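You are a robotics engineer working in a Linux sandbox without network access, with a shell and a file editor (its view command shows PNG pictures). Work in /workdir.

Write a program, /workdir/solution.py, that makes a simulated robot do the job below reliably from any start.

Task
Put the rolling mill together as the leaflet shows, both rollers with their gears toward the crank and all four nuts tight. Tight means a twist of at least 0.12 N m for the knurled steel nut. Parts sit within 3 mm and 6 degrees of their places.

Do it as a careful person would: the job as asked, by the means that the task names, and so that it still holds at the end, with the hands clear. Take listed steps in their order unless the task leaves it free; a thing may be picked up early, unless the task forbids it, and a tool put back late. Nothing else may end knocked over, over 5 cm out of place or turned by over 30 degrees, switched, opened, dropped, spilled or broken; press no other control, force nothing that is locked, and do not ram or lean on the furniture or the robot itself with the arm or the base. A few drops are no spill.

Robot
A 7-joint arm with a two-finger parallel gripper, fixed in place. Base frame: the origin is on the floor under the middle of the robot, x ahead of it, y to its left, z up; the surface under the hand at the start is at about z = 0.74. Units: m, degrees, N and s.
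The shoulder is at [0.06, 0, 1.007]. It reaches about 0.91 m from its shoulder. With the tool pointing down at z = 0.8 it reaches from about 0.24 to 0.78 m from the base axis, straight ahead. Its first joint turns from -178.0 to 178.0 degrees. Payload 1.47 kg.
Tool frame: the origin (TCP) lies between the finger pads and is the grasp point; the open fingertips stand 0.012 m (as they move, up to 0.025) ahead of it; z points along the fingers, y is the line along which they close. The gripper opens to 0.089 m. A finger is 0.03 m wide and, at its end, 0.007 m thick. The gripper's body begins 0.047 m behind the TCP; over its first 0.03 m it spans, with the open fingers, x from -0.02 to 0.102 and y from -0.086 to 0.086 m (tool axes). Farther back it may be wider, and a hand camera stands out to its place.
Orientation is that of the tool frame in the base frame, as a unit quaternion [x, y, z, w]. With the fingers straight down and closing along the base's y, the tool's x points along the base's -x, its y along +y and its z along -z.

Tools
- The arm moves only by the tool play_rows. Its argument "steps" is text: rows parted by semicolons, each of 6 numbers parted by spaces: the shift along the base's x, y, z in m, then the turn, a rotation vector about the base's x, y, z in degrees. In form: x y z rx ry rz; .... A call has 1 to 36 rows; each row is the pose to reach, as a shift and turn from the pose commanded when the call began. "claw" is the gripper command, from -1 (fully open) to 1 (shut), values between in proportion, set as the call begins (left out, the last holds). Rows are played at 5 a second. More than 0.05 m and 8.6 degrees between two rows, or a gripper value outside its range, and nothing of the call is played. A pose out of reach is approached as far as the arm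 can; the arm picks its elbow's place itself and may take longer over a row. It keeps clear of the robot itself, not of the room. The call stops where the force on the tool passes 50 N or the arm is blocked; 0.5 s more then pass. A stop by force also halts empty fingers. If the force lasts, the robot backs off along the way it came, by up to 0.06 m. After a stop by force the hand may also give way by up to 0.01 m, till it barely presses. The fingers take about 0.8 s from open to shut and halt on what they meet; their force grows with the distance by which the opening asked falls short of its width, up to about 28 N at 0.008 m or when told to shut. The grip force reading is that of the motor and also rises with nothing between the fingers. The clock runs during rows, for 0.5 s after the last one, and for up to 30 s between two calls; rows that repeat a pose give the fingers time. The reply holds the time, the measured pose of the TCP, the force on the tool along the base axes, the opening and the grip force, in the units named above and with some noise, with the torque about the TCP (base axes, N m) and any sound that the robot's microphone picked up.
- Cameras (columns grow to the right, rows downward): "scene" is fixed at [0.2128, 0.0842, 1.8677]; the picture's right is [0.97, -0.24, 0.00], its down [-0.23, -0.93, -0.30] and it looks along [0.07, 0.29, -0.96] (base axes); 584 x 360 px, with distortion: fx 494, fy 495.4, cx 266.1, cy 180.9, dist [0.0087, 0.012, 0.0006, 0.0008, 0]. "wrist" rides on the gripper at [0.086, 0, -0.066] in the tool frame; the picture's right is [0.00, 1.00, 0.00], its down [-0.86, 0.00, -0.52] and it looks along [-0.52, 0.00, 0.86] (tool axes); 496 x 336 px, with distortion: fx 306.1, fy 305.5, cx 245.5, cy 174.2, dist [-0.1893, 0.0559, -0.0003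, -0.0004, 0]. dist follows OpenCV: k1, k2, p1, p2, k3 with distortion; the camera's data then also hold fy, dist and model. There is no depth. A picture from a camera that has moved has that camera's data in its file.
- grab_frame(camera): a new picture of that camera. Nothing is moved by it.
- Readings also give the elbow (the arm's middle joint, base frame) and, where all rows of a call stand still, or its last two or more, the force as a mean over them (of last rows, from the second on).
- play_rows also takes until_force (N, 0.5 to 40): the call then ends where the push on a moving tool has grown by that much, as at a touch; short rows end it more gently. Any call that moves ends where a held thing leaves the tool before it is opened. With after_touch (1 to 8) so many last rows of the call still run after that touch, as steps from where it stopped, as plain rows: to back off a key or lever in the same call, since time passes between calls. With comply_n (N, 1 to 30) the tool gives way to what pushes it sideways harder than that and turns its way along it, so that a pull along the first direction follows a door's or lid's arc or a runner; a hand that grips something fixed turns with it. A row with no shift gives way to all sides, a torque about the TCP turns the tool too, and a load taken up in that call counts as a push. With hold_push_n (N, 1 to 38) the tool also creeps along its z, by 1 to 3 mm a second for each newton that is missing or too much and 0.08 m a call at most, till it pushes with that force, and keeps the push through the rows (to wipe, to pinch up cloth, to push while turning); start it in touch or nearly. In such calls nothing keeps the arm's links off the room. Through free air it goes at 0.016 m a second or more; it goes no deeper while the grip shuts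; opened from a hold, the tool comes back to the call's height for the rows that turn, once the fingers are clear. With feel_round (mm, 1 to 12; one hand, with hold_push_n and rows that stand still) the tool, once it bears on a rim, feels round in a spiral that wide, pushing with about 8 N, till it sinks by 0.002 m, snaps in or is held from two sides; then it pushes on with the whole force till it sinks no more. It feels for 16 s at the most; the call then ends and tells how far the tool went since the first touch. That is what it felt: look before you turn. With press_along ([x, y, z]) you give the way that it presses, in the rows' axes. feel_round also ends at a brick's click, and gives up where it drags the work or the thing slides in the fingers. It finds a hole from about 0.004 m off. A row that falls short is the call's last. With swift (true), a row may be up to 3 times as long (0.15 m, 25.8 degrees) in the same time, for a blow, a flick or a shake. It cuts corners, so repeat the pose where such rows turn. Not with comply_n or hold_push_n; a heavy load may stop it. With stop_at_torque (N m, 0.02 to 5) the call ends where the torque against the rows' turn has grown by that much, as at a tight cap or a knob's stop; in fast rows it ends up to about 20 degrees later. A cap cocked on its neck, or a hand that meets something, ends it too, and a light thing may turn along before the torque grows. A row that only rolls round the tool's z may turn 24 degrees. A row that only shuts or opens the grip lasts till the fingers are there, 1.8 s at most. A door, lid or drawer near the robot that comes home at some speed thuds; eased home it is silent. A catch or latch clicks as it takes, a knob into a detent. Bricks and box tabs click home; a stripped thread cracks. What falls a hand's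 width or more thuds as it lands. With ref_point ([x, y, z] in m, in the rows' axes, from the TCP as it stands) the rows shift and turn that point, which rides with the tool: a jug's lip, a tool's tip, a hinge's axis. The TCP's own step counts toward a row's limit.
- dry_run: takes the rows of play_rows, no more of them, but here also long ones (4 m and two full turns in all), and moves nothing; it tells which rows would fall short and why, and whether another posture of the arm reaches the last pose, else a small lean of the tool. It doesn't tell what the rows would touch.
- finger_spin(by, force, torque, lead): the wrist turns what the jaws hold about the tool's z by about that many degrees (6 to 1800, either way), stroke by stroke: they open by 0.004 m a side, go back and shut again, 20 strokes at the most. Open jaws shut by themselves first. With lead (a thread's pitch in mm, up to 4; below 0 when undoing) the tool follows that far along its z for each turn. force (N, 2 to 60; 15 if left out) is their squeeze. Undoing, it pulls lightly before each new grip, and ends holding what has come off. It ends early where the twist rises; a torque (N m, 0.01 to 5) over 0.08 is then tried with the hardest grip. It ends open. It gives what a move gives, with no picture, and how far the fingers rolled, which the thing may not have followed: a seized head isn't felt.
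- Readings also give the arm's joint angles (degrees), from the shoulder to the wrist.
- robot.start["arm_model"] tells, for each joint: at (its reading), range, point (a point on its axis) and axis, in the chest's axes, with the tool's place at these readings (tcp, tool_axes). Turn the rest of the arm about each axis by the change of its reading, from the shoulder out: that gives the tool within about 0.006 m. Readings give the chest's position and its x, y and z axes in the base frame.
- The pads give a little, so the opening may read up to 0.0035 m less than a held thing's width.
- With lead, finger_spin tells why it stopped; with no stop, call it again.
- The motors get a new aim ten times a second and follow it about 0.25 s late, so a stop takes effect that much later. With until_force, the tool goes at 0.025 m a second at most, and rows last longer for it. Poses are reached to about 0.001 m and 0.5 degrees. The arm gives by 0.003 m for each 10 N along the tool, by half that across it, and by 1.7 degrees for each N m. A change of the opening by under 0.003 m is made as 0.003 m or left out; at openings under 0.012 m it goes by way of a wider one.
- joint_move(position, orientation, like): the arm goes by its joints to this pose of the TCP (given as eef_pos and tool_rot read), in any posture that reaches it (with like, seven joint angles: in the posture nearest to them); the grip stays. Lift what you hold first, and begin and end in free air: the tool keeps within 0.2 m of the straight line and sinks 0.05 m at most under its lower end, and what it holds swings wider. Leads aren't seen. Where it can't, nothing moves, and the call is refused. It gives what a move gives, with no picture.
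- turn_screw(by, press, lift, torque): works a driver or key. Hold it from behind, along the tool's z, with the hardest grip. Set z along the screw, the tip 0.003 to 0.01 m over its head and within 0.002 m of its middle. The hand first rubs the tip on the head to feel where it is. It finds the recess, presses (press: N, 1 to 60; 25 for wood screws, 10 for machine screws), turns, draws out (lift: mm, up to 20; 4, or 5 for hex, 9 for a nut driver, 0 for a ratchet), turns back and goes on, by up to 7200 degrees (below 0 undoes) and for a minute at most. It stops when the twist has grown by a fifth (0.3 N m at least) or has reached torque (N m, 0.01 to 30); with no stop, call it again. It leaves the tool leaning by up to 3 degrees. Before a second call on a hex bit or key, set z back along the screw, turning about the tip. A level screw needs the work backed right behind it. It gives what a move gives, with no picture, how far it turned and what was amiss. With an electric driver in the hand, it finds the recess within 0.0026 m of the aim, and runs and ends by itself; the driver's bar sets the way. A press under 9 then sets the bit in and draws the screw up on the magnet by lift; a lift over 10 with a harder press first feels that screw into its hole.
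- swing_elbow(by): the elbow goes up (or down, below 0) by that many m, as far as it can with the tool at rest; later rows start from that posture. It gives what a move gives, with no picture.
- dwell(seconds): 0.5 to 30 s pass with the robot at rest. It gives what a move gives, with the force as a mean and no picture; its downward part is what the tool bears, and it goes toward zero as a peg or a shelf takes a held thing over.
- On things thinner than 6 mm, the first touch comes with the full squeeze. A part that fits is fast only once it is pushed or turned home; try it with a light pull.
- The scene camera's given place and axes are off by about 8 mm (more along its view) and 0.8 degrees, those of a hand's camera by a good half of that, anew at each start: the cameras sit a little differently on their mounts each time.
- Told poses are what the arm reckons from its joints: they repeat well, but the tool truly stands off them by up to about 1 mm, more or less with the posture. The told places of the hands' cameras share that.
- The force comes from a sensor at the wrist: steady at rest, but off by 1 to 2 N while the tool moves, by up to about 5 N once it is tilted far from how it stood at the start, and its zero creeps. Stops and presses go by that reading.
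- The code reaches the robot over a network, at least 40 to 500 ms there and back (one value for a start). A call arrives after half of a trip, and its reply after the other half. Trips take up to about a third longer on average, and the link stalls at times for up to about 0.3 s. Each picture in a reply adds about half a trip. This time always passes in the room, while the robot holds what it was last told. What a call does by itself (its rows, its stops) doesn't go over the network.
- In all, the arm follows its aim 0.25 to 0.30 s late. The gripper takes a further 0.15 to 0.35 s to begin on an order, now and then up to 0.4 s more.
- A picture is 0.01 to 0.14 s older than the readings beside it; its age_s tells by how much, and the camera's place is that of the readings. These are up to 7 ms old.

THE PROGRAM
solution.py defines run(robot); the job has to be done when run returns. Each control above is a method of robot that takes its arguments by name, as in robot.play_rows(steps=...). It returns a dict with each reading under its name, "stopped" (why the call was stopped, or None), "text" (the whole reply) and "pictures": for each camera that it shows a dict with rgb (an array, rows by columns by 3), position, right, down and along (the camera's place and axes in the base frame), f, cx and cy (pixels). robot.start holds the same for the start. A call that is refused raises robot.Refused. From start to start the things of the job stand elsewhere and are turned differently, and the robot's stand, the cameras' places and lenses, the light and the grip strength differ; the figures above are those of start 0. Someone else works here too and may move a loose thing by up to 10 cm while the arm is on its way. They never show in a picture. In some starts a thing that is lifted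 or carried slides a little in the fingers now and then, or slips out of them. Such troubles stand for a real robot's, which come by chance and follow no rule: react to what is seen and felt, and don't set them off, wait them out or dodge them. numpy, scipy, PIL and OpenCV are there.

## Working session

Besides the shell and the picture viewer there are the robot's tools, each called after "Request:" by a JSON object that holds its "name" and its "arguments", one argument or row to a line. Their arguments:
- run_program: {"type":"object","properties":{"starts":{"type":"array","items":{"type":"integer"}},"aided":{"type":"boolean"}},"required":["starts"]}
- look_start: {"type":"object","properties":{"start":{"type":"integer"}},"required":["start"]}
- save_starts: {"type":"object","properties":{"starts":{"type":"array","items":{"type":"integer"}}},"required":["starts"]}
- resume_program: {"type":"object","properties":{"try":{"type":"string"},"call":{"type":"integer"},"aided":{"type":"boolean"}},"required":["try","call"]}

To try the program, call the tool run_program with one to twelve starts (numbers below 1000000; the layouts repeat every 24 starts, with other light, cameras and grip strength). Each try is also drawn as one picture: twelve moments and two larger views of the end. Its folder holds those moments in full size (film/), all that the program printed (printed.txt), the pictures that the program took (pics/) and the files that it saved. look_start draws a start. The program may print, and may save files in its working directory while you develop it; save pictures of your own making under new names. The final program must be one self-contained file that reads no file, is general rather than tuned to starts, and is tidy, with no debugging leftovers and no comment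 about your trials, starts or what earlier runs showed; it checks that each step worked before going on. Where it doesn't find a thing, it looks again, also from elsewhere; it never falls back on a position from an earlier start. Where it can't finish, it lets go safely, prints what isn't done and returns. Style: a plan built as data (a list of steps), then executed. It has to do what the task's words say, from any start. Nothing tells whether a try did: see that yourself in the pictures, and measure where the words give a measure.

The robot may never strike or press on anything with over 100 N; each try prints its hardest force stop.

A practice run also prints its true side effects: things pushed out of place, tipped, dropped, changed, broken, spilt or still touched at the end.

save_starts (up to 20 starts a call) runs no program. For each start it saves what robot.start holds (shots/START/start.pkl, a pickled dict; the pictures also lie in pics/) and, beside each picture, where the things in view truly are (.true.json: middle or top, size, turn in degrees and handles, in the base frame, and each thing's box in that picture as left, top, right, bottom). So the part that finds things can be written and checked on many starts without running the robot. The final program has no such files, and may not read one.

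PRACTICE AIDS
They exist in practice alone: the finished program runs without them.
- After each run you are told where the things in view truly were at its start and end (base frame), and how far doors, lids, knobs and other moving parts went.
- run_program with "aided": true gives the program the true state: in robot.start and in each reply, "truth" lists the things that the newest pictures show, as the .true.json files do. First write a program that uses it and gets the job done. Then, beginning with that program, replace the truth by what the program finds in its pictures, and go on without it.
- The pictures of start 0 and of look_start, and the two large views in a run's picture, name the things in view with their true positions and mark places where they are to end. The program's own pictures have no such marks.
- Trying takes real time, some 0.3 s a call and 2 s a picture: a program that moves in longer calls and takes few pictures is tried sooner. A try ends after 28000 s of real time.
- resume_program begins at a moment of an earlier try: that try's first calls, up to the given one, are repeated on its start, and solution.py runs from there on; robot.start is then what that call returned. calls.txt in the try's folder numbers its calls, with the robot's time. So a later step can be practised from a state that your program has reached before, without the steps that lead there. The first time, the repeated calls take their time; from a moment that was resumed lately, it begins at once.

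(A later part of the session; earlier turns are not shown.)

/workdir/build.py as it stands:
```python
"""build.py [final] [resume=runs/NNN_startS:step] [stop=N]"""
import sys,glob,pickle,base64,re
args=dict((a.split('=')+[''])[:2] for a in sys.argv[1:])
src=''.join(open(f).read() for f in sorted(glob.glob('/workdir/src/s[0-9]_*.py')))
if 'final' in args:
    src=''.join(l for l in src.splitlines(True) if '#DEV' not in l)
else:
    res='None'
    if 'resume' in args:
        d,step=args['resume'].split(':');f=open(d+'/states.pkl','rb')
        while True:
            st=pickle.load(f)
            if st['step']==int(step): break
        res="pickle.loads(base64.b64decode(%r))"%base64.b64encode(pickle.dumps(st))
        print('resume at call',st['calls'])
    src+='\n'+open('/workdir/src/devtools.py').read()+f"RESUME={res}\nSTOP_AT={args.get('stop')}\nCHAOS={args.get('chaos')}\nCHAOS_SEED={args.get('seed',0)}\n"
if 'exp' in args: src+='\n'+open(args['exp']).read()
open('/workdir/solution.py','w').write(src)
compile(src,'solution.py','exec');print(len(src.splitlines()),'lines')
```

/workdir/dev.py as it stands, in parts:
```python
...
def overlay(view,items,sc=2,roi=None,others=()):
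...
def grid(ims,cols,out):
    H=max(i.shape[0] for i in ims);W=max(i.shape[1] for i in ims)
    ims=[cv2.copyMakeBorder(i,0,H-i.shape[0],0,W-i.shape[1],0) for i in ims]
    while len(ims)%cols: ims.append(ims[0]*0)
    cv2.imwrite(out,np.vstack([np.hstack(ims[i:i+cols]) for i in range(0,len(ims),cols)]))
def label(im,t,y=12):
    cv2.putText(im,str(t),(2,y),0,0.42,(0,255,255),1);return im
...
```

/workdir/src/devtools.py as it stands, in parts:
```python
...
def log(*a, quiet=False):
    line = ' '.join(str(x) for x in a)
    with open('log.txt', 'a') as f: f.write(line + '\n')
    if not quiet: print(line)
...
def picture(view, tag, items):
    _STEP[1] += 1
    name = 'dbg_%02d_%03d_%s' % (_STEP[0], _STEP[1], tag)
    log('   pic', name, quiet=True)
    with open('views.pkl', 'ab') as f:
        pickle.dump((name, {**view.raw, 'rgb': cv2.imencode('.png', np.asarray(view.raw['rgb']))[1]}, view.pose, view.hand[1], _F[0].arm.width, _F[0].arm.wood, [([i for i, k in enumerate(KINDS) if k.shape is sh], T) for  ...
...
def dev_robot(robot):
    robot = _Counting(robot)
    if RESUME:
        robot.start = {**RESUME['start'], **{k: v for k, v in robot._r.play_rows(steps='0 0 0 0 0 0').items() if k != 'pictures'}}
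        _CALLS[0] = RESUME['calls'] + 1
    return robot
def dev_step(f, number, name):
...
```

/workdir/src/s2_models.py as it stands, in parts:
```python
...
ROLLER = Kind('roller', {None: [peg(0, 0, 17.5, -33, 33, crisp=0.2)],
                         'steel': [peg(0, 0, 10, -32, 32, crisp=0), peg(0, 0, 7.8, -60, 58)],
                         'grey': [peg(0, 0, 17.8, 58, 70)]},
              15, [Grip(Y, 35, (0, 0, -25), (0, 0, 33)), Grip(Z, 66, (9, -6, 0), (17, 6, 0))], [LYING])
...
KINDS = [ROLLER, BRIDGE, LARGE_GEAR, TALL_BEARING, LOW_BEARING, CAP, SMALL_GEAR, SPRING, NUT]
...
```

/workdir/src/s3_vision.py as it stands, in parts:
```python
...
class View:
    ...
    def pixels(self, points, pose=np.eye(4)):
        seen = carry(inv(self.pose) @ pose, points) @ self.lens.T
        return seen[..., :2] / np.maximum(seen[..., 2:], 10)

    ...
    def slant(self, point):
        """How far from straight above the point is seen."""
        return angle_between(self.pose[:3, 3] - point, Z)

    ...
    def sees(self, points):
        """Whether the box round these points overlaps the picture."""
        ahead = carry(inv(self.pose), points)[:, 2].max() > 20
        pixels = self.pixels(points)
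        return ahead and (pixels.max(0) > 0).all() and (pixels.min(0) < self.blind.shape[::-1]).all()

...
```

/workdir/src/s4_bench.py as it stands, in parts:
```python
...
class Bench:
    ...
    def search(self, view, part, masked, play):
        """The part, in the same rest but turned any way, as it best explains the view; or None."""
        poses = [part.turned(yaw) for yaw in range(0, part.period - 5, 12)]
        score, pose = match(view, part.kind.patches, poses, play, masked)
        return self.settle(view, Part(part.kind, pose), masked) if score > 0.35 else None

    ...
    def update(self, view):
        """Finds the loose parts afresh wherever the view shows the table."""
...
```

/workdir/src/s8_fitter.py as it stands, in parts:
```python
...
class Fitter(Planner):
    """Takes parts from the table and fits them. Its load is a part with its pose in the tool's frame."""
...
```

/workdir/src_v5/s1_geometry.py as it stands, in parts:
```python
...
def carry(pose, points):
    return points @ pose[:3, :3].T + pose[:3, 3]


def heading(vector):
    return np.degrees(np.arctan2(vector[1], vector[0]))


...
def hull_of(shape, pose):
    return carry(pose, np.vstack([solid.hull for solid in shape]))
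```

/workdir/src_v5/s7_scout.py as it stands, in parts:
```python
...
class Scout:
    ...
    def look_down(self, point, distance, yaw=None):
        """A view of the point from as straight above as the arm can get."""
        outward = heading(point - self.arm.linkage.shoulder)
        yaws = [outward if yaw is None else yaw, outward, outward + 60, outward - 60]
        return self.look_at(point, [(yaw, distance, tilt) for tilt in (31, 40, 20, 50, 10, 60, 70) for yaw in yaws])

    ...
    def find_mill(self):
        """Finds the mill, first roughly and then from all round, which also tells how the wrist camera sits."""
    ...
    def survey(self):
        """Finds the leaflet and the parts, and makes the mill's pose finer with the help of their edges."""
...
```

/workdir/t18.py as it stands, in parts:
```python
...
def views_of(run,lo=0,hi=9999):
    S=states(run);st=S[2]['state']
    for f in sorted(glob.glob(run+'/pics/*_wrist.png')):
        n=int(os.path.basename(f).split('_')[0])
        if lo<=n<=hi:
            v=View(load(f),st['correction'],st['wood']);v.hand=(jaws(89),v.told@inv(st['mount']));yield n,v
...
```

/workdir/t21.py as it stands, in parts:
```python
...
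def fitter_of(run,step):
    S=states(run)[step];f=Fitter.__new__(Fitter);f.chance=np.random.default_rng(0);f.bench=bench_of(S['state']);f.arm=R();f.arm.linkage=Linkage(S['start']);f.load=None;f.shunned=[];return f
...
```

```bash
cd /workdir && cp -r src src_v6
cat > e3.py <<'E'
def run(robot):
    robot = dev_robot(robot); f = Fitter(robot); dev_step(f, 0, 'mill')
    f.find_mill(); dev_step(f, 1, 'survey'); f.survey(); dev_step(f, 2, 'looks')
    b = f.bench
    for old in sorted(b.loose, key=lambda p: heading(p.middle - f.arm.linkage.shoulder) % 360):
        if old.kind is ROLLER and old.score > 0.9: continue
        view = f.look_down(old.middle, 290)
        if not view: log('NOVIEW', old.kind.name); continue
        b.update(view)
        now = [p for p in b.loose if norm(p.middle - old.middle) < 15]
        picture(view, 'down', [p.thing for p in now])
        log('look', old.kind.name, carry(inv(b.mill), old.middle).round(), '%.2f' % old.score, '->', [(p.kind.name, round(p.score, 2), round(norm(p.middle - old.middle), 1)) for p in now], quiet=True)
    dev_step(f, 3, 'end')
    log('parts', [sum(part.kind is kind for part in b.loose) for kind in KINDS], 'min', ['%.2f' % min([p.score for p in b.loose if p.kind is k] or [0]) for k in KINDS])
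E
python build.py exp=e3.py; cat t43.py; cat t18.py | head -30; cat t21.py | head -30
```

```text
1768 lines
"""single-view detection on logged sweeps, against the run's own survey"""
import sys,glob
SRC=sys.argv[1]
from t18 import *
if SRC!='src':
    import t18,t17,dv,dev
    code="".join(open(f).read() for f in sorted(glob.glob(f"/workdir/{SRC}/s[0-9]_*.py")))
    for m in (sys.modules['__main__'],): exec(compile(code,'old.py','exec'),m.__dict__)
    for m in (t18,t17,dv,dev):
        for k in ('View','Bench','Part','KINDS','SHEET','SHEET_FOOT'): setattr(m,k,globals()[k])
import collections
tot=collections.Counter();miss=collections.Counter();sc=collections.defaultdict(list)
for run in sys.argv[2:]:
    S=states(run);ref=bench_of(S[2]['state'])
    for n,v in views_of(run,S[1]['calls']+1,S[2]['calls']):
        b=bench_of(S[2]['state']);b.loose=[];b.update(v);m=covered(v,b.built())
        for p in ref.loose:
            if v.sees(hull_of(*p.thing)) and v.slant(p.middle)<30 and agreement(v,p.kind.patches,p.pose,m)[1]>.9:
                tot[p.kind.name]+=1;q=[q for q in b.loose if q.kind is p.kind and norm(q.middle-p.middle)<5]
                if q: sc[p.kind.name].append(q[0].score)
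                else: miss[p.kind.name]+=1;print('miss',run[5:],n,p.kind.name,carry(inv(b.mill),p.middle)[:2].round(),'ref %.2f'%p.score,flush=True)
        for q in b.loose:
            if not any(q.kind is p.kind and norm(q.middle-p.middle)<8 for p in ref.loose):
                print('extra',run[5:],n,q.kind.name,carry(inv(b.mill),q.middle)[:2].round(),'%.2f'%q.score,[p.kind.name for p in ref.loose if norm(q.middle-p.middle)<30],flush=True)
for k in tot: print(k,tot[k],'missed',miss[k],'score p5 %.2f med %.2f'%tuple(np.percentile(sc[k],[5,50])))
"""roller fits in all pictures vs known tray places"""
from t17 import *
def states(run):
    out={};f=open(run+'/states.pkl','rb')
    while True:
        try: s=pickle.load(f);out[s['step']]=s
        except EOFError: return out
def views_of(run,lo=0,hi=9999):
    S=states(run);st=S[2]['state']
    for f in sorted(glob.glob(run+'/pics/*_wrist.png')):
        n=int(os.path.basename(f).split('_')[0])
        if lo<=n<=hi:
            v=View(load(f),st['correction'],st['wood']);v.hand=(jaws(89),v.told@inv(st['mount']));yield n,v
def roller_cases():
    for run in ['runs/012_start0']+sorted(glob.glob('runs/014*')):
        S=states(run);b=bench_of(S[2]['state'])
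        for n,v in views_of(run,0,S[4]['calls']+14):
            for w in(-7,67):
                T=b.mill@shift(300,w,25)@LYING;p=Part(ROLLER,T)
                m=covered(v,b.fixtures)
                if v.sees(hull_of(*p.thing)) and v.slant(p.middle)<40 and agreement(v,ROLLER.patches,T,m)[1]>.95 and agreement(v,ROLLER.patches,T,m)[0]>.3: yield run,n,v,b,p,m
if __name__=='__main__':
    rng=np.random.default_rng(0);ims=[]
    for run,n,v,b,p,m in roller_cases():
        b.loose=[]
        q=b.settle(v,Part(ROLLER,shift(*rng.normal(0,1.5,2),0)@p.turned(rng.normal(0,2))),m)
        d=show(inv(b.mill)@q.pose@inv(LYING)@shift(0,0,0))-show(inv(b.mill)@p.pose@inv(LYING))
        print(run[-7:],n,'slant %.0f scale %.2f'%(v.slant(p.middle),v.scale(p.middle)),d[[0,1,5]],'%.2f'%q.score)
        c=v.pixels(p.middle);ims.append(label(overlay(v,[q.thing],2,roi=(c[0],c[1],150,150)),f'{run[-1]} {n}'))
    grid(ims[:24],6,'v/a.png')
from t18 import *
class R: pass
def fitter_of(run,step):
    S=states(run)[step];f=Fitter.__new__(Fitter);f.chance=np.random.default_rng(0);f.bench=bench_of(S['state']);f.arm=R();f.arm.linkage=Linkage(S['start']);f.load=None;f.shunned=[];return f
if __name__=='__main__':
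    f=fitter_of('runs/014_start1',21);b=f.bench
    for p in b.loose: print(p.kind.name,show(inv(b.mill)@p.pose),carry(inv(b.mill),p.middle),p.score, (inv(b.mill)@p.pose)[:3,2])
    print(carry(inv(b.mill),f.arm.linkage.shoulder),show(inv(b.mill)@b.fixtures[1][1]))
    p=[p for p in b.loose if p.kind is NUT][0]
    t=time.time();m=f.next_move(p,b.mill@shift(45,-30,125));print(m and (m[1].role,m[2].width),time.time()-t)
    src=Site('source',NUT,p.pose,f.space(but=p),b.level,f.arm.linkage)
    ok=[(g,src.stance(g)) for g in grasps_of(NUT) if np.isfinite(src.guesses(g).min())]
    print(len(ok),[(g.width,round(g.cost+s.cost,1)) for g,s in ok if s][:20])
    ims=[]
    for n,v in views_of('runs/014_start1',545,900):
        if v.sees(hull_of(*p.thing)) and len(ims)<3: ims.append(label(overlay(v,b.things(),1.3),n))
    grid(ims,3,'v/a.png')
```

Request:
{"name": "run_program", "arguments": {
  "starts": [96,97,98,99,100,101,102,103,104,105,106,107],
  "aided": true
}}

```text
start 96: the program ran to its end; ended at 202 s after 121 calls; force stops 0; side effects: none; picture: runs/022_start96/film.png
truly, at the start (base frame, m): tall bronze bearing middle [0.004, 0.476, 0.753], turned 43.0 degrees; low brass bearing middle [0.285, 0.698, 0.748], turned -160.0 degrees; dark bearing cap middle [0.08, 0.607, 0.749], turned -3.0 degrees; tall bronze bearing middle [0.087, 0.487, 0.753], turned 13.0 degrees; low brass bearing middle [0.168, 0.445, 0.748], turned -36.0 degrees; dark bearing cap middle [0.309, 0.562, 0.749], turned -144.0 degrees; steel roller middle [0.626, 0.166, 0.765], turned 43.0 degrees; steel roller middle [0.678, 0.219, 0.765], turned 43.0 degrees; red spring middle [0.413, 0.552, 0.75], turned 142.0 degrees; red spring middle [0.351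, 0.584, 0.75], turned -27.0 degrees; red spring middle [0.343, 0.447, 0.75], turned 171.0 degrees; red spring middle [0.353, 0.257, 0.75], turned 60.0 degrees; green top bridge middle [0.193, 0.344, 0.752], turned 133.0 degrees; small brass gear middle [0.7, 0.353, 0.752], turned -141.0 degrees; small brass gear middle [0.544, 0.296, 0.752], turned 156.0 degrees; large gear with handle middle [0.654, 0.019, 0.766], turned -149.0 degrees
truly, at the end (base frame, m): tall bronze bearing middle [0.004, 0.476, 0.753], turned 43.0 degrees; low brass bearing middle [0.285, 0.698, 0.748], turned -160.0 degrees; dark bearing cap middle [0.08, 0.607, 0.749], turned -3.0 degrees; tall bronze bearing middle [0.087, 0.487, 0.753], turned 13.0 degrees; low brass bearing middle [0.168, 0.445, 0.748], turned -36.0 degrees; dark bearing cap middle [0.309, 0.562, 0.749], turned -144.0 degrees; steel roller middle [0.626, 0.166, 0.765], turned 43.0 degrees; steel roller middle [0.678, 0.219, 0.765], turned 43.0 degrees; red spring middle [0.413, 0.552, 0.75], turned 142.0 degrees; red spring middle [0.351, 0.584, 0.75], turned -27.0 degrees; red spring middle [0.343, 0.447, 0.75], turned 171.0 degrees; red spring middle [0.353, 0.257, 0.75], turned 60.0 degrees; green top bridge middle [0.193, 0.344, 0.752], turned 133.0 degrees; small brass gear middle [0.7, 0.353, 0.752], turned -141.0 degrees; small brass gear middle [0.544, 0.296, 0.752], turned 156.0 degrees; large gear with handle middle [0.654, 0.019, 0.766], turned -149.0 degrees
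spot_mill 0.5589508414268494
spot_mill 0.8370217680931091
mill [414.43 387.   739.54   0.     0.   -45.08] share 0.86 views 8 mount [-1.09 -4.27  1.72  0.17  0.16 -0.19]
mill [414.45 387.01 739.32   0.     0.   -44.95] share 0.83 views 10 mount [-1.16 -4.46  1.58  0.13  0.16 -0.33]
parts [2, 1, 1, 2, 2, 2, 2, 4, 4]
parts [2, 1, 1, 2, 2, 2, 2, 4, 4] min ['0.93', '1.12', '0.92', '1.16', '1.18', '1.11', '1.17', '1.18', '1.08']

start 97: the program ran to its end; ended at 225 s after 135 calls; force stops 0; side effects: none; picture: runs/022_start97/film.png
truly, at the start (base frame, m): tall bronze bearing middle [0.126, 0.39, 0.753], turned 24.0 degrees; low brass bearing middle [0.304, 0.303, 0.748], turned -53.0 degrees; dark bearing cap middle [0.088, 0.501, 0.749], turned 2.0 degrees; tall bronze bearing middle [0.419, 0.479, 0.753], turned 37.0 degrees; low brass bearing middle [0.505, 0.495, 0.748], turned -140.0 degrees; dark bearing cap middle [0.189, 0.441, 0.749], turned -177.0 degrees; steel roller middle [0.696, 0.096, 0.765], turned 43.0 degrees; steel roller middle [0.749, 0.148, 0.765], turned 43.0 degrees; red spring middle [0.384, 0.353, 0.75], turned 39.0 degrees; red spring middle [0.302, 0.377, 0.75], turned 140.0 degrees; red spring middle [0.437, 0.389, 0.75], turned 102.0 degrees; red spring middle [0.221, 0.31, 0.75], turned -44.0 degrees; green top bridge middle [0.385, 0.162, 0.752], turned -132.0 degrees; small brass gear middle [0.627, 0.339, 0.752], turned -64.0 degrees; small brass gear middle [0.511, 0.195, 0.752], turned 172.0 degrees; large gear with handle middle [0.52, 0.047, 0.766], turned -180.0 degrees
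truly, at the end (base frame, m): tall bronze bearing middle [0.126, 0.39, 0.753], turned 24.0 degrees; low brass bearing middle [0.304, 0.303, 0.748], turned -53.0 degrees; dark bearing cap middle [0.088, 0.501, 0.749], turned 2.0 degrees; tall bronze bearing middle [0.419, 0.479, 0.753], turned 37.0 degrees; low brass bearing middle [0.505, 0.495, 0.748], turned -140.0 degrees; dark bearing cap middle [0.189, 0.441, 0.749], turned -177.0 degrees; steel roller middle [0.696, 0.096, 0.765], turned 43.0 degrees; steel roller middle [0.749, 0.148, 0.765], turned 43.0 degrees; red spring middle [0.384, 0.353, 0.75], turned 39.0 degrees; red spring middle [0.302, 0.377, 0.75], turned 140.0 degrees; red spring middle [0.437, 0.389, 0.75], turned 102.0 degrees; red spring middle [0.221, 0.31, 0.75], turned -44.0 degrees; green top bridge middle [0.385, 0.162, 0.752], turned -132.0 degrees; small brass gear middle [0.627, 0.339, 0.752], turned -64.0 degrees; small brass gear middle [0.511, 0.195, 0.752], turned 172.0 degrees; large gear with handle middle [0.52, 0.047, 0.766], turned -180.0 degrees
spot_mill 0.7811576724052429
spot_mill 0.834088921546936
mill [486.72 315.86 739.28   0.     0.   -44.96] share 0.94 views 8 mount [ 0.07  0.82  2.02 -0.57  0.29 -0.12]
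mill [486.7  315.92 739.39   0.     0.   -45.1 ] share 0.91 views 10 mount [ 0.49  1.24  1.67 -0.51  0.19  0.  ]
parts [2, 1, 1, 2, 2, 2, 2, 4, 4]
parts [2, 1, 1, 2, 2, 2, 2, 4, 4] min ['0.95', '1.15', '0.85', '1.13', '1.17', '1.17', '1.16', '1.06', '1.10']

start 98: the program ran to its end; ended at 218 s after 127 calls; force stops 0; side effects: none; picture: runs/022_start98/film.png
truly, at the start (base frame, m): tall bronze bearing middle [0.438, 0.517, 0.753], turned -163.0 degrees; low brass bearing middle [0.207, 0.512, 0.748], turned -39.0 degrees; dark bearing cap middle [0.243, 0.374, 0.749], turned -4.0 degrees; tall bronze bearing middle [0.508, 0.445, 0.753], turned -97.0 degrees; low brass bearing middle [0.394, 0.424, 0.748], turned 23.0 degrees; dark bearing cap middle [0.354, 0.629, 0.749], turned -22.0 degrees; steel roller middle [0.696, 0.096, 0.765], turned 43.0 degrees; steel roller middle [0.749, 0.148, 0.765], turned 43.0 degrees; red spring middle [0.269, 0.504, 0.75], turned -168.0 degrees; red spring middle [0.354, 0.359, 0.75], turned 71.0 degrees; red spring middle [0.34, 0.47, 0.75], turned -158.0 degrees; red spring middle [0.618, 0.339, 0.75], turned 76.0 degrees; green top bridge middle [0.364, 0.176, 0.752], turned -32.0 degrees; small brass gear middle [0.873, 0.281, 0.752], turned 131.0 degrees; small brass gear middle [0.591, 0.266, 0.752], turned -14.0 degrees; large gear with handle middle [0.513, 0.105, 0.766], turned -161.0 degrees
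truly, at the end (base frame, m): tall bronze bearing middle [0.438, 0.517, 0.753], turned -163.0 degrees; low brass bearing middle [0.207, 0.512, 0.748], turned -39.0 degrees; dark bearing cap middle [0.243, 0.374, 0.749], turned -4.0 degrees; tall bronze bearing middle [0.508, 0.445, 0.753], turned -97.0 degrees; low brass bearing middle [0.394, 0.424, 0.748], turned 23.0 degrees; dark bearing cap middle [0.354, 0.629, 0.749], turned -22.0 degrees; steel roller middle [0.696, 0.096, 0.765], turned 43.0 degrees; steel roller middle [0.749, 0.148, 0.765], turned 43.0 degrees; red spring middle [0.269, 0.504, 0.75], turned -168.0 degrees; red spring middle [0.354, 0.359, 0.75], turned 71.0 degrees; red spring middle [0.34, 0.47, 0.75], turned -158.0 degrees; red spring middle [0.618, 0.339, 0.75], turned 76.0 degrees; green top bridge middle [0.364, 0.176, 0.752], turned -32.0 degrees; small brass gear middle [0.873, 0.281, 0.752], turned 131.0 degrees; small brass gear middle [0.591, 0.266, 0.752], turned -14.0 degrees; large gear with handle middle [0.513, 0.105, 0.766], turned -161.0 degrees
spot_mill 0.9010944962501526
spot_mill 0.8403690457344055
mill [484.47 316.32 739.61   0.     0.   -44.97] share 0.92 views 8 mount [-0.43  0.33 -2.13 -0.22 -0.53 -0.39]
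mill [484.5  316.31 739.62   0.     0.   -44.98] share 0.89 views 10 mount [-0.23  0.54 -2.19 -0.19 -0.58 -0.4 ]
parts [2, 1, 1, 2, 2, 2, 2, 4, 4]
parts [2, 1, 1, 2, 2, 2, 2, 4, 4] min ['1.06', '1.06', '0.91', '1.14', '1.15', '1.23', '1.20', '1.06', '1.08']

start 99: the program ran to its end; ended at 253 s after 131 calls; force stops 0; side effects: none; picture: runs/022_start99/film.png
truly, at the start (base frame, m): tall bronze bearing middle [0.536, 0.261, 0.753], turned -119.0 degrees; low brass bearing middle [0.509, 0.149, 0.748], turned 79.0 degrees; dark bearing cap middle [0.603, 0.145, 0.749], turned -147.0 degrees; tall bronze bearing middle [0.433, 0.286, 0.753], turned -143.0 degrees; low brass bearing middle [0.365, 0.21, 0.748], turned -175.0 degrees; dark bearing cap middle [0.407, 0.116, 0.749], turned -96.0 degrees; steel roller middle [0.51, -0.375, 0.765], turned -2.0 degrees; steel roller middle [0.584, -0.375, 0.765], turned -2.0 degrees; red spring middle [0.653, 0.057, 0.75], turned 1.0 degrees; red spring middle [0.428, 0.168, 0.75], turned 14.0 degrees; red spring middle [0.545, 0.012, 0.75], turned -118.0 degrees; red spring middle [0.539, 0.094, 0.75], turned 38.0 degrees; green top bridge middle [0.404, -0.003, 0.752], turned -64.0 degrees; small brass gear middle [0.417, -0.355, 0.752], turned -143.0 degrees; small brass gear middle [0.464, -0.22, 0.752], turned 23.0 degrees; large gear with handle middle [0.342, -0.187, 0.766], turned -126.0 degrees
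truly, at the end (base frame, m): tall bronze bearing middle [0.536, 0.261, 0.753], turned -119.0 degrees; low brass bearing middle [0.509, 0.149, 0.748], turned 79.0 degrees; dark bearing cap middle [0.603, 0.145, 0.749], turned -147.0 degrees; tall bronze bearing middle [0.433, 0.286, 0.753], turned -143.0 degrees; low brass bearing middle [0.365, 0.21, 0.748], turned -175.0 degrees; dark bearing cap middle [0.407, 0.116, 0.749], turned -96.0 degrees; steel roller middle [0.51, -0.375, 0.765], turned -2.0 degrees; steel roller middle [0.584, -0.375, 0.765], turned -2.0 degrees; red spring middle [0.653, 0.057, 0.75], turned 1.0 degrees; red spring middle [0.428, 0.168, 0.75], turned 14.0 degrees; red spring middle [0.545, 0.012, 0.75], turned -118.0 degrees; red spring middle [0.539, 0.094, 0.75], turned 38.0 degrees; green top bridge middle [0.404, -0.003, 0.752], turned -64.0 degrees; small brass gear middle [0.417, -0.355, 0.752], turned -143.0 degrees; small brass gear middle [0.464, -0.22, 0.752], turned 23.0 degrees; large gear with handle middle [0.342, -0.187, 0.766], turned -126.0 degrees
spot_mill 0.8735980987548828
spot_mill 0.892526388168335
mill [516.37 -70.21 739.83  -0.    -0.   -90.1 ] share 0.88 views 8 mount [-4.1   4.27 -2.22 -0.05  0.27 -0.42]
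mill [516.39 -70.23 739.75  -0.    -0.   -90.05] share 0.89 views 10 mount [-3.88  4.43 -2.05 -0.    0.21 -0.5 ]
parts [2, 1, 1, 2, 2, 2, 2, 4, 4]
parts [2, 1, 1, 2, 2, 2, 2, 4, 4] min ['0.98', '1.15', '0.97', '1.11', '1.11', '1.23', '1.16', '1.06', '1.00']

start 100: the program ran to its end; ended at 224 s after 137 calls; force stops 0; side effects: none; picture: runs/022_start100/film.png
truly, at the start (base frame, m): tall bronze bearing middle [0.612, 0.177, 0.753], turned -178.0 degrees; low brass bearing middle [0.449, 0.212, 0.748], turned -32.0 degrees; dark bearing cap middle [0.308, 0.252, 0.749], turned -87.0 degrees; tall bronze bearing middle [0.489, 0.04, 0.753], turned -63.0 degrees; low brass bearing middle [0.607, 0.101, 0.748], turned 87.0 degrees; dark bearing cap middle [0.613, -0.065, 0.749], turned 36.0 degrees; steel roller middle [0.51, -0.425, 0.765], turned -2.0 degrees; steel roller middle [0.584, -0.425, 0.765], turned -2.0 degrees; red spring middle [0.419, 0.107, 0.75], turned 177.0 degrees; red spring middle [0.306, 0.054, 0.75], turned -22.0 degrees; red spring middle [0.531, -0.032, 0.75], turned 82.0 degrees; red spring middle [0.427, -0.079, 0.75], turned -116.0 degrees; green top bridge middle [0.355, -0.074, 0.752], turned -91.0 degrees; small brass gear middle [0.376, -0.458, 0.752], turned -161.0 degrees; small brass gear middle [0.353, -0.223, 0.752], turned 41.0 degrees; large gear with handle middle [0.521, -0.255, 0.766], turned 78.0 degrees
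truly, at the end (base frame, m): tall bronze bearing middle [0.612, 0.177, 0.753], turned -178.0 degrees; low brass bearing middle [0.449, 0.212, 0.748], turned -32.0 degrees; dark bearing cap middle [0.308, 0.252, 0.749], turned -87.0 degrees; tall bronze bearing middle [0.489, 0.04, 0.753], turned -63.0 degrees; low brass bearing middle [0.607, 0.101, 0.748], turned 87.0 degrees; dark bearing cap middle [0.613, -0.065, 0.749], turned 36.0 degrees; steel roller middle [0.51, -0.425, 0.765], turned -2.0 degrees; steel roller middle [0.584, -0.425, 0.765], turned -2.0 degrees; red spring middle [0.419, 0.107, 0.75], turned 177.0 degrees; red spring middle [0.531, -0.032, 0.75], turned 82.0 degrees; red spring middle [0.427, -0.079, 0.75], turned -116.0 degrees; green top bridge middle [0.355, -0.074, 0.752], turned -91.0 degrees; small brass gear middle [0.376, -0.458, 0.752], turned -161.0 degrees; small brass gear middle [0.353, -0.223, 0.752], turned 41.0 degrees; large gear with handle middle [0.521, -0.255, 0.766], turned 78.0 degrees; knurled steel nut middle [0.407, -0.588, 0.75], turned -5.0 degrees
spot_mill 0.7316067814826965
spot_mill 0.9326866865158081
mill [ 517.83 -118.88  740.01   -0.     -0.    -90.01] share 0.89 views 8 mount [ 4.44 -1.53 -2.99 -0.01  0.25  0.23]
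mill [ 517.86 -118.92  739.75    0.      0.    -89.94] share 0.90 views 10 mount [ 4.73 -1.38 -3.05  0.04  0.19  0.16]
parts [2, 1, 1, 2, 2, 2, 2, 4, 4]
NOVIEW spring
parts [2, 1, 1, 2, 2, 2, 2, 4, 4] min ['0.97', '1.12', '0.96', '1.04', '1.16', '1.20', '1.18', '1.11', '1.02']

start 101: the program ran to its end; ended at 220 s after 126 calls; force stops 0; side effects: none; picture: runs/022_start101/film.png
truly, at the start (base frame, m): tall bronze bearing middle [0.207, 0.47, 0.753], turned 173.0 degrees; low brass bearing middle [0.463, 0.476, 0.748], turned 16.0 degrees; dark bearing cap middle [0.143, 0.53, 0.749], turned 143.0 degrees; tall bronze bearing middle [0.28, 0.533, 0.753], turned -144.0 degrees; low brass bearing middle [0.38, 0.577, 0.748], turned 48.0 degrees; dark bearing cap middle [0.343, 0.424, 0.749], turned 89.0 degrees; steel roller middle [0.661, 0.131, 0.765], turned 43.0 degrees; steel roller middle [0.713, 0.183, 0.765], turned 43.0 degrees; red spring middle [0.366, 0.508, 0.75], turned 159.0 degrees; red spring middle [0.298, 0.662, 0.75], turned 48.0 degrees; red spring middle [0.266, 0.438, 0.75], turned -62.0 degrees; red spring middle [0.075, 0.496, 0.75], turned 177.0 degrees; green top bridge middle [0.279, 0.318, 0.752], turned -98.0 degrees; small brass gear middle [0.715, 0.0, 0.752], turned -58.0 degrees; small brass gear middle [0.527, 0.258, 0.752], turned 141.0 degrees; large gear with handle middle [0.457, 0.208, 0.766], turned 105.0 degrees
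truly, at the end (base frame, m): tall bronze bearing middle [0.207, 0.47, 0.753], turned 173.0 degrees; low brass bearing middle [0.463, 0.476, 0.748], turned 16.0 degrees; dark bearing cap middle [0.143, 0.53, 0.749], turned 143.0 degrees; tall bronze bearing middle [0.28, 0.533, 0.753], turned -144.0 degrees; low brass bearing middle [0.38, 0.577, 0.748], turned 48.0 degrees; dark bearing cap middle [0.343, 0.424, 0.749], turned 89.0 degrees; steel roller middle [0.661, 0.131, 0.765], turned 43.0 degrees; steel roller middle [0.713, 0.183, 0.765], turned 43.0 degrees; red spring middle [0.366, 0.508, 0.75], turned 159.0 degrees; red spring middle [0.298, 0.662, 0.75], turned 48.0 degrees; red spring middle [0.266, 0.438, 0.75], turned -62.0 degrees; red spring middle [0.075, 0.496, 0.75], turned 177.0 degrees; green top bridge middle [0.279, 0.318, 0.752], turned -98.0 degrees; small brass gear middle [0.715, 0.0, 0.752], turned -58.0 degrees; small brass gear middle [0.527, 0.258, 0.752], turned 141.0 degrees; large gear with handle middle [0.457, 0.208, 0.766], turned 105.0 degrees
spot_mill 0.7450997233390808
spot_mill 0.8442627191543579
mill [449.02 351.74 739.26   0.     0.   -45.  ] share 0.90 views 8 mount [ 6.06  5.14 -5.03 -0.18  0.16  0.09]
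mill [449.02 351.74 739.62   0.     0.   -44.92] share 0.86 views 10 mount [ 6.1   5.58 -5.04 -0.12  0.15  0.03]
parts [2, 1, 1, 2, 2, 2, 2, 4, 4]
parts [2, 1, 1, 2, 2, 2, 2, 4, 4] min ['0.97', '1.09', '0.89', '1.13', '1.20', '1.23', '1.16', '1.08', '1.07']

start 102: the program ran to its end; ended at 241 s after 137 calls; force stops 0; side effects: none; picture: runs/022_start102/film.png
truly, at the start (base frame, m): tall bronze bearing middle [0.323, 0.399, 0.753], turned 12.0 degrees; low brass bearing middle [0.482, 0.137, 0.748], turned 117.0 degrees; dark bearing cap middle [0.585, 0.364, 0.749], turned 174.0 degrees; tall bronze bearing middle [0.768, 0.401, 0.753], turned 108.0 degrees; low brass bearing middle [0.665, 0.245, 0.748], turned -104.0 degrees; dark bearing cap middle [0.512, 0.313, 0.749], turned -12.0 degrees; steel roller middle [0.56, -0.275, 0.765], turned -2.0 degrees; steel roller middle [0.634, -0.275, 0.765], turned -2.0 degrees; red spring middle [0.461, 0.193, 0.75], turned 139.0 degrees; red spring middle [0.569, 0.223, 0.75], turned 145.0 degrees; red spring middle [0.481, -0.031, 0.75], turned 142.0 degrees; red spring middle [0.359, 0.202, 0.75], turned -178.0 degrees; green top bridge middle [0.414, 0.329, 0.752], turned -106.0 degrees; small brass gear middle [0.824, -0.171, 0.752], turned 64.0 degrees; small brass gear middle [0.545, -0.101, 0.752], turned 134.0 degrees; large gear with handle middle [0.65, 0.15, 0.766], turned 171.0 degrees
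truly, at the end (base frame, m): tall bronze bearing middle [0.323, 0.399, 0.753], turned 12.0 degrees; low brass bearing middle [0.482, 0.137, 0.748], turned 117.0 degrees; dark bearing cap middle [0.585, 0.364, 0.749], turned 174.0 degrees; tall bronze bearing middle [0.768, 0.401, 0.753], turned 108.0 degrees; low brass bearing middle [0.665, 0.245, 0.748], turned -104.0 degrees; dark bearing cap middle [0.512, 0.313, 0.749], turned -12.0 degrees; steel roller middle [0.56, -0.275, 0.765], turned -2.0 degrees; steel roller middle [0.634, -0.275, 0.765], turned -2.0 degrees; red spring middle [0.461, 0.193, 0.75], turned 139.0 degrees; red spring middle [0.569, 0.223, 0.75], turned 145.0 degrees; red spring middle [0.481, -0.031, 0.75], turned 142.0 degrees; red spring middle [0.359, 0.202, 0.75], turned -178.0 degrees; green top bridge middle [0.414, 0.329, 0.752], turned -106.0 degrees; small brass gear middle [0.824, -0.171, 0.752], turned 64.0 degrees; small brass gear middle [0.545, -0.101, 0.752], turned 134.0 degrees; large gear with handle middle [0.65, 0.15, 0.766], turned 171.0 degrees
spot_mill 0.5
spot_mill 0.5936282277107239
spot_mill 0.9212271571159363
mill [567.72  29.75 740.     0.     0.   -89.97] share 0.90 views 8 mount [-7.91  2.4  -0.76 -0.07 -0.64  0.09]
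mill [567.76  29.74 739.5   -0.    -0.   -90.02] share 0.91 views 10 mount [-7.63  2.06 -0.57 -0.12 -0.71  0.13]
parts [2, 1, 1, 2, 2, 2, 2, 4, 4]
parts [2, 1, 1, 2, 2, 2, 2, 4, 4] min ['0.96', '1.14', '1.01', '1.09', '1.14', '1.23', '1.19', '1.10', '1.11']

start 103: the program ran to its end; ended at 222 s after 129 calls; force stops 0; side effects: none; picture: runs/022_start103/film.png
truly, at the start (base frame, m): tall bronze bearing middle [0.517, -0.327, 0.753], turned -115.0 degrees; low brass bearing middle [0.489, -0.159, 0.748], turned -147.0 degrees; dark bearing cap middle [0.634, -0.313, 0.749], turned 40.0 degrees; tall bronze bearing middle [0.455, -0.407, 0.753], turned -88.0 degrees; low brass bearing middle [0.44, -0.238, 0.748], turned -118.0 degrees; dark bearing cap middle [0.391, -0.347, 0.749], turned -26.0 degrees; steel roller middle [0.06, -0.661, 0.765], turned -47.0 degrees; steel roller middle [0.113, -0.713, 0.765], turned -47.0 degrees; red spring middle [0.536, -0.248, 0.75], turned -1.0 degrees; red spring middle [0.412, -0.118, 0.75], turned 165.0 degrees; red spring middle [0.314, -0.349, 0.75], turned -9.0 degrees; red spring middle [0.332, -0.146, 0.75], turned -7.0 degrees; green top bridge middle [0.249, -0.271, 0.752], turned -91.0 degrees; small brass gear middle [-0.05, -0.747, 0.752], turned -43.0 degrees; small brass gear middle [-0.14, -0.648, 0.752], turned 39.0 degrees; large gear with handle middle [0.15, -0.355, 0.766], turned -23.0 degrees
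truly, at the end (base frame, m): tall bronze bearing middle [0.517, -0.327, 0.753], turned -115.0 degrees; low brass bearing middle [0.489, -0.159, 0.748], turned -147.0 degrees; dark bearing cap middle [0.634, -0.313, 0.749], turned 40.0 degrees; tall bronze bearing middle [0.455, -0.407, 0.753], turned -88.0 degrees; low brass bearing middle [0.44, -0.238, 0.748], turned -118.0 degrees; dark bearing cap middle [0.391, -0.347, 0.749], turned -26.0 degrees; steel roller middle [0.06, -0.661, 0.765], turned -47.0 degrees; steel roller middle [0.113, -0.713, 0.765], turned -47.0 degrees; red spring middle [0.536, -0.248, 0.75], turned -1.0 degrees; red spring middle [0.412, -0.118, 0.75], turned 165.0 degrees; red spring middle [0.314, -0.349, 0.75], turned -9.0 degrees; red spring middle [0.332, -0.146, 0.75], turned -7.0 degrees; green top bridge middle [0.249, -0.271, 0.752], turned -91.0 degrees; small brass gear middle [-0.05, -0.747, 0.752], turned -43.0 degrees; small brass gear middle [-0.14, -0.648, 0.752], turned 39.0 degrees; large gear with handle middle [0.15, -0.355, 0.766], turned -23.0 degrees
spot_mill 0.6310234069824219
spot_mill 0.8513153791427612
mill [ 280.63 -449.93  739.81   -0.     -0.   -135.04] share 0.91 views 8 mount [ 2.08 -4.26 -2.01  0.45  0.17 -0.22]
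mill [ 280.62 -449.96  739.71   -0.     -0.   -134.98] share 0.89 views 10 mount [ 2.19 -4.21 -2.13  0.48  0.13 -0.32]
parts [2, 1, 1, 2, 2, 2, 2, 4, 4]
parts [2, 1, 1, 2, 2, 2, 2, 4, 4] min ['1.00', '1.13', '0.88', '1.16', '1.17', '1.21', '1.10', '1.11', '0.99']

start 104: the program ran to its end; ended at 218 s after 128 calls; force stops 0; side effects: none; picture: runs/022_start104/film.png
truly, at the start (base frame, m): tall bronze bearing middle [0.267, 0.509, 0.753], turned -1.0 degrees; low brass bearing middle [0.202, 0.416, 0.748], turned -128.0 degrees; dark bearing cap middle [0.22, 0.584, 0.749], turned 96.0 degrees; tall bronze bearing middle [0.547, 0.556, 0.753], turned 70.0 degrees; low brass bearing middle [0.371, 0.515, 0.748], turned 51.0 degrees; dark bearing cap middle [0.394, 0.67, 0.749], turned 142.0 degrees; steel roller middle [0.696, 0.237, 0.765], turned 43.0 degrees; steel roller middle [0.749, 0.289, 0.765], turned 43.0 degrees; red spring middle [0.452, 0.57, 0.75], turned 148.0 degrees; red spring middle [0.148, 0.65, 0.75], turned 97.0 degrees; red spring middle [0.295, 0.686, 0.75], turned -51.0 degrees; red spring middle [0.232, 0.703, 0.75], turned 98.0 degrees; green top bridge middle [0.36, 0.375, 0.752], turned -110.0 degrees; small brass gear middle [0.546, 0.144, 0.752], turned 127.0 degrees; small brass gear middle [0.659, 0.063, 0.752], turned 51.0 degrees; large gear with handle middle [0.566, 0.347, 0.766], turned 78.0 degrees
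truly, at the end (base frame, m): tall bronze bearing middle [0.267, 0.509, 0.753], turned -1.0 degrees; low brass bearing middle [0.202, 0.416, 0.748], turned -128.0 degrees; dark bearing cap middle [0.22, 0.584, 0.749], turned 96.0 degrees; tall bronze bearing middle [0.547, 0.556, 0.753], turned 70.0 degrees; low brass bearing middle [0.371, 0.515, 0.748], turned 51.0 degrees; dark bearing cap middle [0.394, 0.67, 0.749], turned 142.0 degrees; steel roller middle [0.696, 0.237, 0.765], turned 43.0 degrees; steel roller middle [0.749, 0.289, 0.765], turned 43.0 degrees; red spring middle [0.452, 0.57, 0.75], turned 148.0 degrees; red spring middle [0.148, 0.65, 0.75], turned 97.0 degrees; red spring middle [0.295, 0.686, 0.75], turned -51.0 degrees; red spring middle [0.232, 0.703, 0.75], turned 98.0 degrees; green top bridge middle [0.36, 0.375, 0.752], turned -110.0 degrees; small brass gear middle [0.546, 0.144, 0.752], turned 127.0 degrees; small brass gear middle [0.659, 0.063, 0.752], turned 51.0 degrees; large gear with handle middle [0.566, 0.347, 0.766], turned 78.0 degrees
spot_mill 0.8956978917121887
spot_mill 0.7567624449729919
mill [486.07 457.56 739.8    0.     0.   -44.95] share 0.89 views 8 mount [-4.12  1.89  5.8  -0.19  0.48 -0.13]
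mill [486.09 457.56 739.66   0.     0.   -44.98] share 0.86 views 10 mount [-3.74  1.91  5.69 -0.19  0.38 -0.12]
parts [2, 1, 1, 2, 2, 2, 2, 4, 4]
parts [2, 1, 1, 2, 2, 2, 2, 4, 4] min ['0.92', '1.10', '0.99', '1.02', '1.05', '1.23', '1.13', '1.11', '0.98']

start 105: the program ran to its end; ended at 276 s after 127 calls; force stops 0; side effects: none; picture: runs/022_start105/film.png
truly, at the start (base frame, m): tall bronze bearing middle [0.086, 0.445, 0.753], turned -33.0 degrees; low brass bearing middle [0.355, 0.626, 0.748], turned 46.0 degrees; dark bearing cap middle [0.144, 0.346, 0.749], turned 46.0 degrees; tall bronze bearing middle [0.133, 0.551, 0.753], turned 84.0 degrees; low brass bearing middle [0.34, 0.524, 0.748], turned 0.0 degrees; dark bearing cap middle [0.251, 0.567, 0.749], turned 24.0 degrees; steel roller middle [0.696, 0.096, 0.765], turned 43.0 degrees; steel roller middle [0.749, 0.148, 0.765], turned 43.0 degrees; red spring middle [0.443, 0.518, 0.75], turned 158.0 degrees; red spring middle [0.52, 0.399, 0.75], turned 12.0 degrees; red spring middle [0.194, 0.278, 0.75], turned -45.0 degrees; red spring middle [0.412, 0.208, 0.75], turned 77.0 degrees; green top bridge middle [0.261, 0.362, 0.752], turned -66.0 degrees; small brass gear middle [0.743, -0.034, 0.752], turned -40.0 degrees; small brass gear middle [0.642, 0.017, 0.752], turned 4.0 degrees; large gear with handle middle [0.382, 0.268, 0.766], turned 39.0 degrees
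truly, at the end (base frame, m): tall bronze bearing middle [0.086, 0.445, 0.753], turned -33.0 degrees; low brass bearing middle [0.355, 0.626, 0.748], turned 46.0 degrees; dark bearing cap middle [0.144, 0.346, 0.749], turned 46.0 degrees; tall bronze bearing middle [0.133, 0.551, 0.753], turned 84.0 degrees; low brass bearing middle [0.34, 0.524, 0.748], turned 0.0 degrees; dark bearing cap middle [0.251, 0.567, 0.749], turned 24.0 degrees; steel roller middle [0.696, 0.096, 0.765], turned 43.0 degrees; steel roller middle [0.749, 0.148, 0.765], turned 43.0 degrees; red spring middle [0.443, 0.518, 0.75], turned 158.0 degrees; red spring middle [0.52, 0.399, 0.75], turned 12.0 degrees; red spring middle [0.194, 0.278, 0.75], turned -45.0 degrees; red spring middle [0.412, 0.208, 0.75], turned 77.0 degrees; green top bridge middle [0.261, 0.362, 0.752], turned -66.0 degrees; small brass gear middle [0.743, -0.034, 0.752], turned -40.0 degrees; small brass gear middle [0.642, 0.017, 0.752], turned 4.0 degrees; large gear with handle middle [0.382, 0.268, 0.766], turned 39.0 degrees
spot_mill 0.8431280851364136
spot_mill 0.8126999735832214
mill [485.1  316.32 739.89   0.     0.   -45.02] share 0.91 views 8 mount [-0.35  3.27  3.9  -0.56 -0.14  0.29]
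mill [485.13 316.29 739.52   0.     0.   -44.98] share 0.90 views 10 mount [-0.03  3.26  4.23 -0.52 -0.21  0.22]
parts [2, 1, 1, 2, 2, 2, 2, 4, 4]
parts [2, 1, 1, 2, 2, 2, 2, 4, 4] min ['0.94', '1.15', '0.90', '1.09', '1.21', '1.23', '1.12', '1.03', '1.00']

start 106: the program ran to its end; ended at 252 s after 129 calls; force stops 0; side effects: none; picture: runs/022_start106/film.png
truly, at the start (base frame, m): tall bronze bearing middle [0.209, 0.384, 0.753], turned -122.0 degrees; low brass bearing middle [0.33, 0.582, 0.748], turned -76.0 degrees; dark bearing cap middle [0.325, 0.4, 0.749], turned -126.0 degrees; tall bronze bearing middle [0.498, 0.567, 0.753], turned 89.0 degrees; low brass bearing middle [0.222, 0.593, 0.748], turned -43.0 degrees; dark bearing cap middle [0.181, 0.745, 0.749], turned 176.0 degrees; steel roller middle [0.696, 0.237, 0.765], turned 43.0 degrees; steel roller middle [0.749, 0.289, 0.765], turned 43.0 degrees; red spring middle [0.206, 0.457, 0.75], turned -157.0 degrees; red spring middle [0.095, 0.551, 0.75], turned -26.0 degrees; red spring middle [0.368, 0.508, 0.75], turned 129.0 degrees; red spring middle [0.438, 0.518, 0.75], turned 85.0 degrees; green top bridge middle [0.457, 0.194, 0.752], turned 135.0 degrees; small brass gear middle [0.612, 0.41, 0.752], turned 135.0 degrees; small brass gear middle [0.493, 0.301, 0.752], turned 114.0 degrees; large gear with handle middle [0.387, 0.444, 0.766], turned 54.0 degrees
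truly, at the end (base frame, m): tall bronze bearing middle [0.209, 0.384, 0.753], turned -122.0 degrees; low brass bearing middle [0.33, 0.582, 0.748], turned -76.0 degrees; dark bearing cap middle [0.325, 0.4, 0.749], turned -126.0 degrees; tall bronze bearing middle [0.498, 0.567, 0.753], turned 89.0 degrees; low brass bearing middle [0.222, 0.593, 0.748], turned -43.0 degrees; dark bearing cap middle [0.181, 0.745, 0.749], turned 176.0 degrees; steel roller middle [0.696, 0.237, 0.765], turned 43.0 degrees; steel roller middle [0.749, 0.289, 0.765], turned 43.0 degrees; red spring middle [0.206, 0.457, 0.75], turned -157.0 degrees; red spring middle [0.095, 0.551, 0.75], turned -26.0 degrees; red spring middle [0.368, 0.508, 0.75], turned 129.0 degrees; red spring middle [0.438, 0.518, 0.75], turned 85.0 degrees; green top bridge middle [0.457, 0.194, 0.752], turned 135.0 degrees; small brass gear middle [0.612, 0.41, 0.752], turned 135.0 degrees; small brass gear middle [0.493, 0.301, 0.752], turned 114.0 degrees; large gear with handle middle [0.387, 0.444, 0.766], turned 54.0 degrees
spot_mill 0.7806834578514099
spot_mill 0.8123511672019958
mill [484.98 457.45 739.35   0.     0.   -45.  ] share 0.94 views 8 mount [-2.43 -1.56  2.64 -0.21  0.29  0.31]
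mill [484.95 457.48 739.07   0.     0.   -45.01] share 0.89 views 10 mount [-2.31 -1.48  2.58 -0.18  0.27  0.31]
parts [2, 1, 1, 2, 2, 3, 2, 4, 4]
NOVIEW bearing cap
parts [2, 1, 1, 2, 2, 3, 2, 4, 4] min ['1.11', '1.15', '0.77', '0.97', '1.18', '0.55', '1.18', '1.06', '1.08']

start 107: the program ran to its end; ended at 225 s after 128 calls; force stops 0; side effects: none; picture: runs/022_start107/film.png
truly, at the start (base frame, m): tall bronze bearing middle [0.723, 0.371, 0.753], turned 137.0 degrees; low brass bearing middle [0.554, 0.269, 0.748], turned -75.0 degrees; dark bearing cap middle [0.415, 0.24, 0.749], turned -61.0 degrees; tall bronze bearing middle [0.642, 0.251, 0.753], turned -148.0 degrees; low brass bearing middle [0.611, 0.132, 0.748], turned -43.0 degrees; dark bearing cap middle [0.486, 0.357, 0.749], turned -17.0 degrees; steel roller middle [0.51, -0.325, 0.765], turned -2.0 degrees; steel roller middle [0.584, -0.325, 0.765], turned -2.0 degrees; red spring middle [0.564, 0.218, 0.75], turned 7.0 degrees; red spring middle [0.335, -0.053, 0.75], turned 102.0 degrees; red spring middle [0.594, 0.07, 0.75], turned -172.0 degrees; red spring middle [0.547, 0.148, 0.75], turned 55.0 degrees; green top bridge middle [0.38, 0.125, 0.752], turned -141.0 degrees; small brass gear middle [0.616, -0.089, 0.752], turned -165.0 degrees; small brass gear middle [0.35, -0.253, 0.752], turned 13.0 degrees; large gear with handle middle [0.5, -0.152, 0.766], turned 110.0 degrees
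truly, at the end (base frame, m): tall bronze bearing middle [0.723, 0.371, 0.753], turned 137.0 degrees; low brass bearing middle [0.554, 0.269, 0.748], turned -75.0 degrees; dark bearing cap middle [0.415, 0.24, 0.749], turned -61.0 degrees; tall bronze bearing middle [0.642, 0.251, 0.753], turned -148.0 degrees; low brass bearing middle [0.611, 0.132, 0.748], turned -43.0 degrees; steel roller middle [0.51, -0.325, 0.765], turned -2.0 degrees; steel roller middle [0.584, -0.325, 0.765], turned -2.0 degrees; red spring middle [0.564, 0.218, 0.75], turned 7.0 degrees; red spring middle [0.335, -0.053, 0.75], turned 102.0 degrees; red spring middle [0.594, 0.07, 0.75], turned -172.0 degrees; red spring middle [0.547, 0.148, 0.75], turned 55.0 degrees; green top bridge middle [0.38, 0.125, 0.752], turned -141.0 degrees; small brass gear middle [0.616, -0.089, 0.752], turned -165.0 degrees; small brass gear middle [0.35, -0.253, 0.752], turned 13.0 degrees; large gear with handle middle [0.5, -0.152, 0.766], turned 110.0 degrees; knurled steel nut middle [0.438, -0.354, 0.75], turned 63.0 degrees
spot_mill 0.8206663131713867
spot_mill 0.8873575329780579
mill [517.35 -19.33 740.05  -0.    -0.   -90.19] share 0.87 views 8 mount [  1.59  -4.75 -12.     0.06   0.53  -0.22]
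mill [517.38 -19.28 739.84  -0.    -0.   -90.02] share 0.87 views 10 mount [  1.23  -4.48 -12.08   0.13   0.61  -0.37]
parts [2, 1, 1, 2, 2, 2, 2, 4, 4]
parts [2, 1, 1, 2, 2, 2, 2, 4, 4] min ['0.99', '1.11', '0.92', '1.07', '1.21', '1.22', '1.17', '1.11', '1.08']
```

```bash
cd /workdir && cat > t44.py <<'E'
from t21 import *
run='runs/022_start106';f=fitter_of(run,2);b=f.bench
ims=[]
for p in b.loose:
    if p.score<0.8:
        print(p.kind.name,carry(inv(b.mill),p.middle),p.score,p.sharpness)
        for n,v in views_of(run,0,60):
            if v.sees(hull_of(*p.thing)) and v.slant(p.middle)<45:
                c=v.pixels(p.middle);ims.append(label(overlay(v,[p.thing],1.5,roi=(c[0],c[1],200,160)),'%d %s'%(n,p.kind.name)))
grid(ims[:12],4,'v/a.png')
E
python t44.py; cat > sl.py <<'E'
import sys,re
for run in sys.argv[1:]:
    for l in open(run+'/log.txt'):
        if l.startswith('look'):
            old=float(re.search(r'\] (\d\.\d+) ->',l).group(1));now=eval(l.split('->')[1].replace('np.float64','').replace('np.float32',''))
            if old<.75 or len(now)!=1 or now[0][1]<.8 or now[0][2]>1.5 or not l[5:].startswith(now[0][0]): print(run[5:],l.strip().replace('np.float64','').replace('np.float32',''))
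E
python sl.py runs/022*
```

```text
bearing cap [-290.66  320.48    9.01] 0.5509240451912584 0.29703076502505893
large gear [-60.02 -79.48  25.75] 0.7747911109021428 1.219525321665944
022_start101 look nut [ 469. -117.   11.] 0.97 -> [('nut', (1.07), (1.7))]
022_start106 look large gear [-60. -79.  26.] 0.77 -> [('large gear', (0.77), (0.0))]
022_start107 look nut [ 177. -112.   11.] 1.03 -> [('nut', (1.12), (2.1))]
022_start96 look nut [ 344. -125.   11.] 1.11 -> [('nut', (1.18), (2.0))]
```

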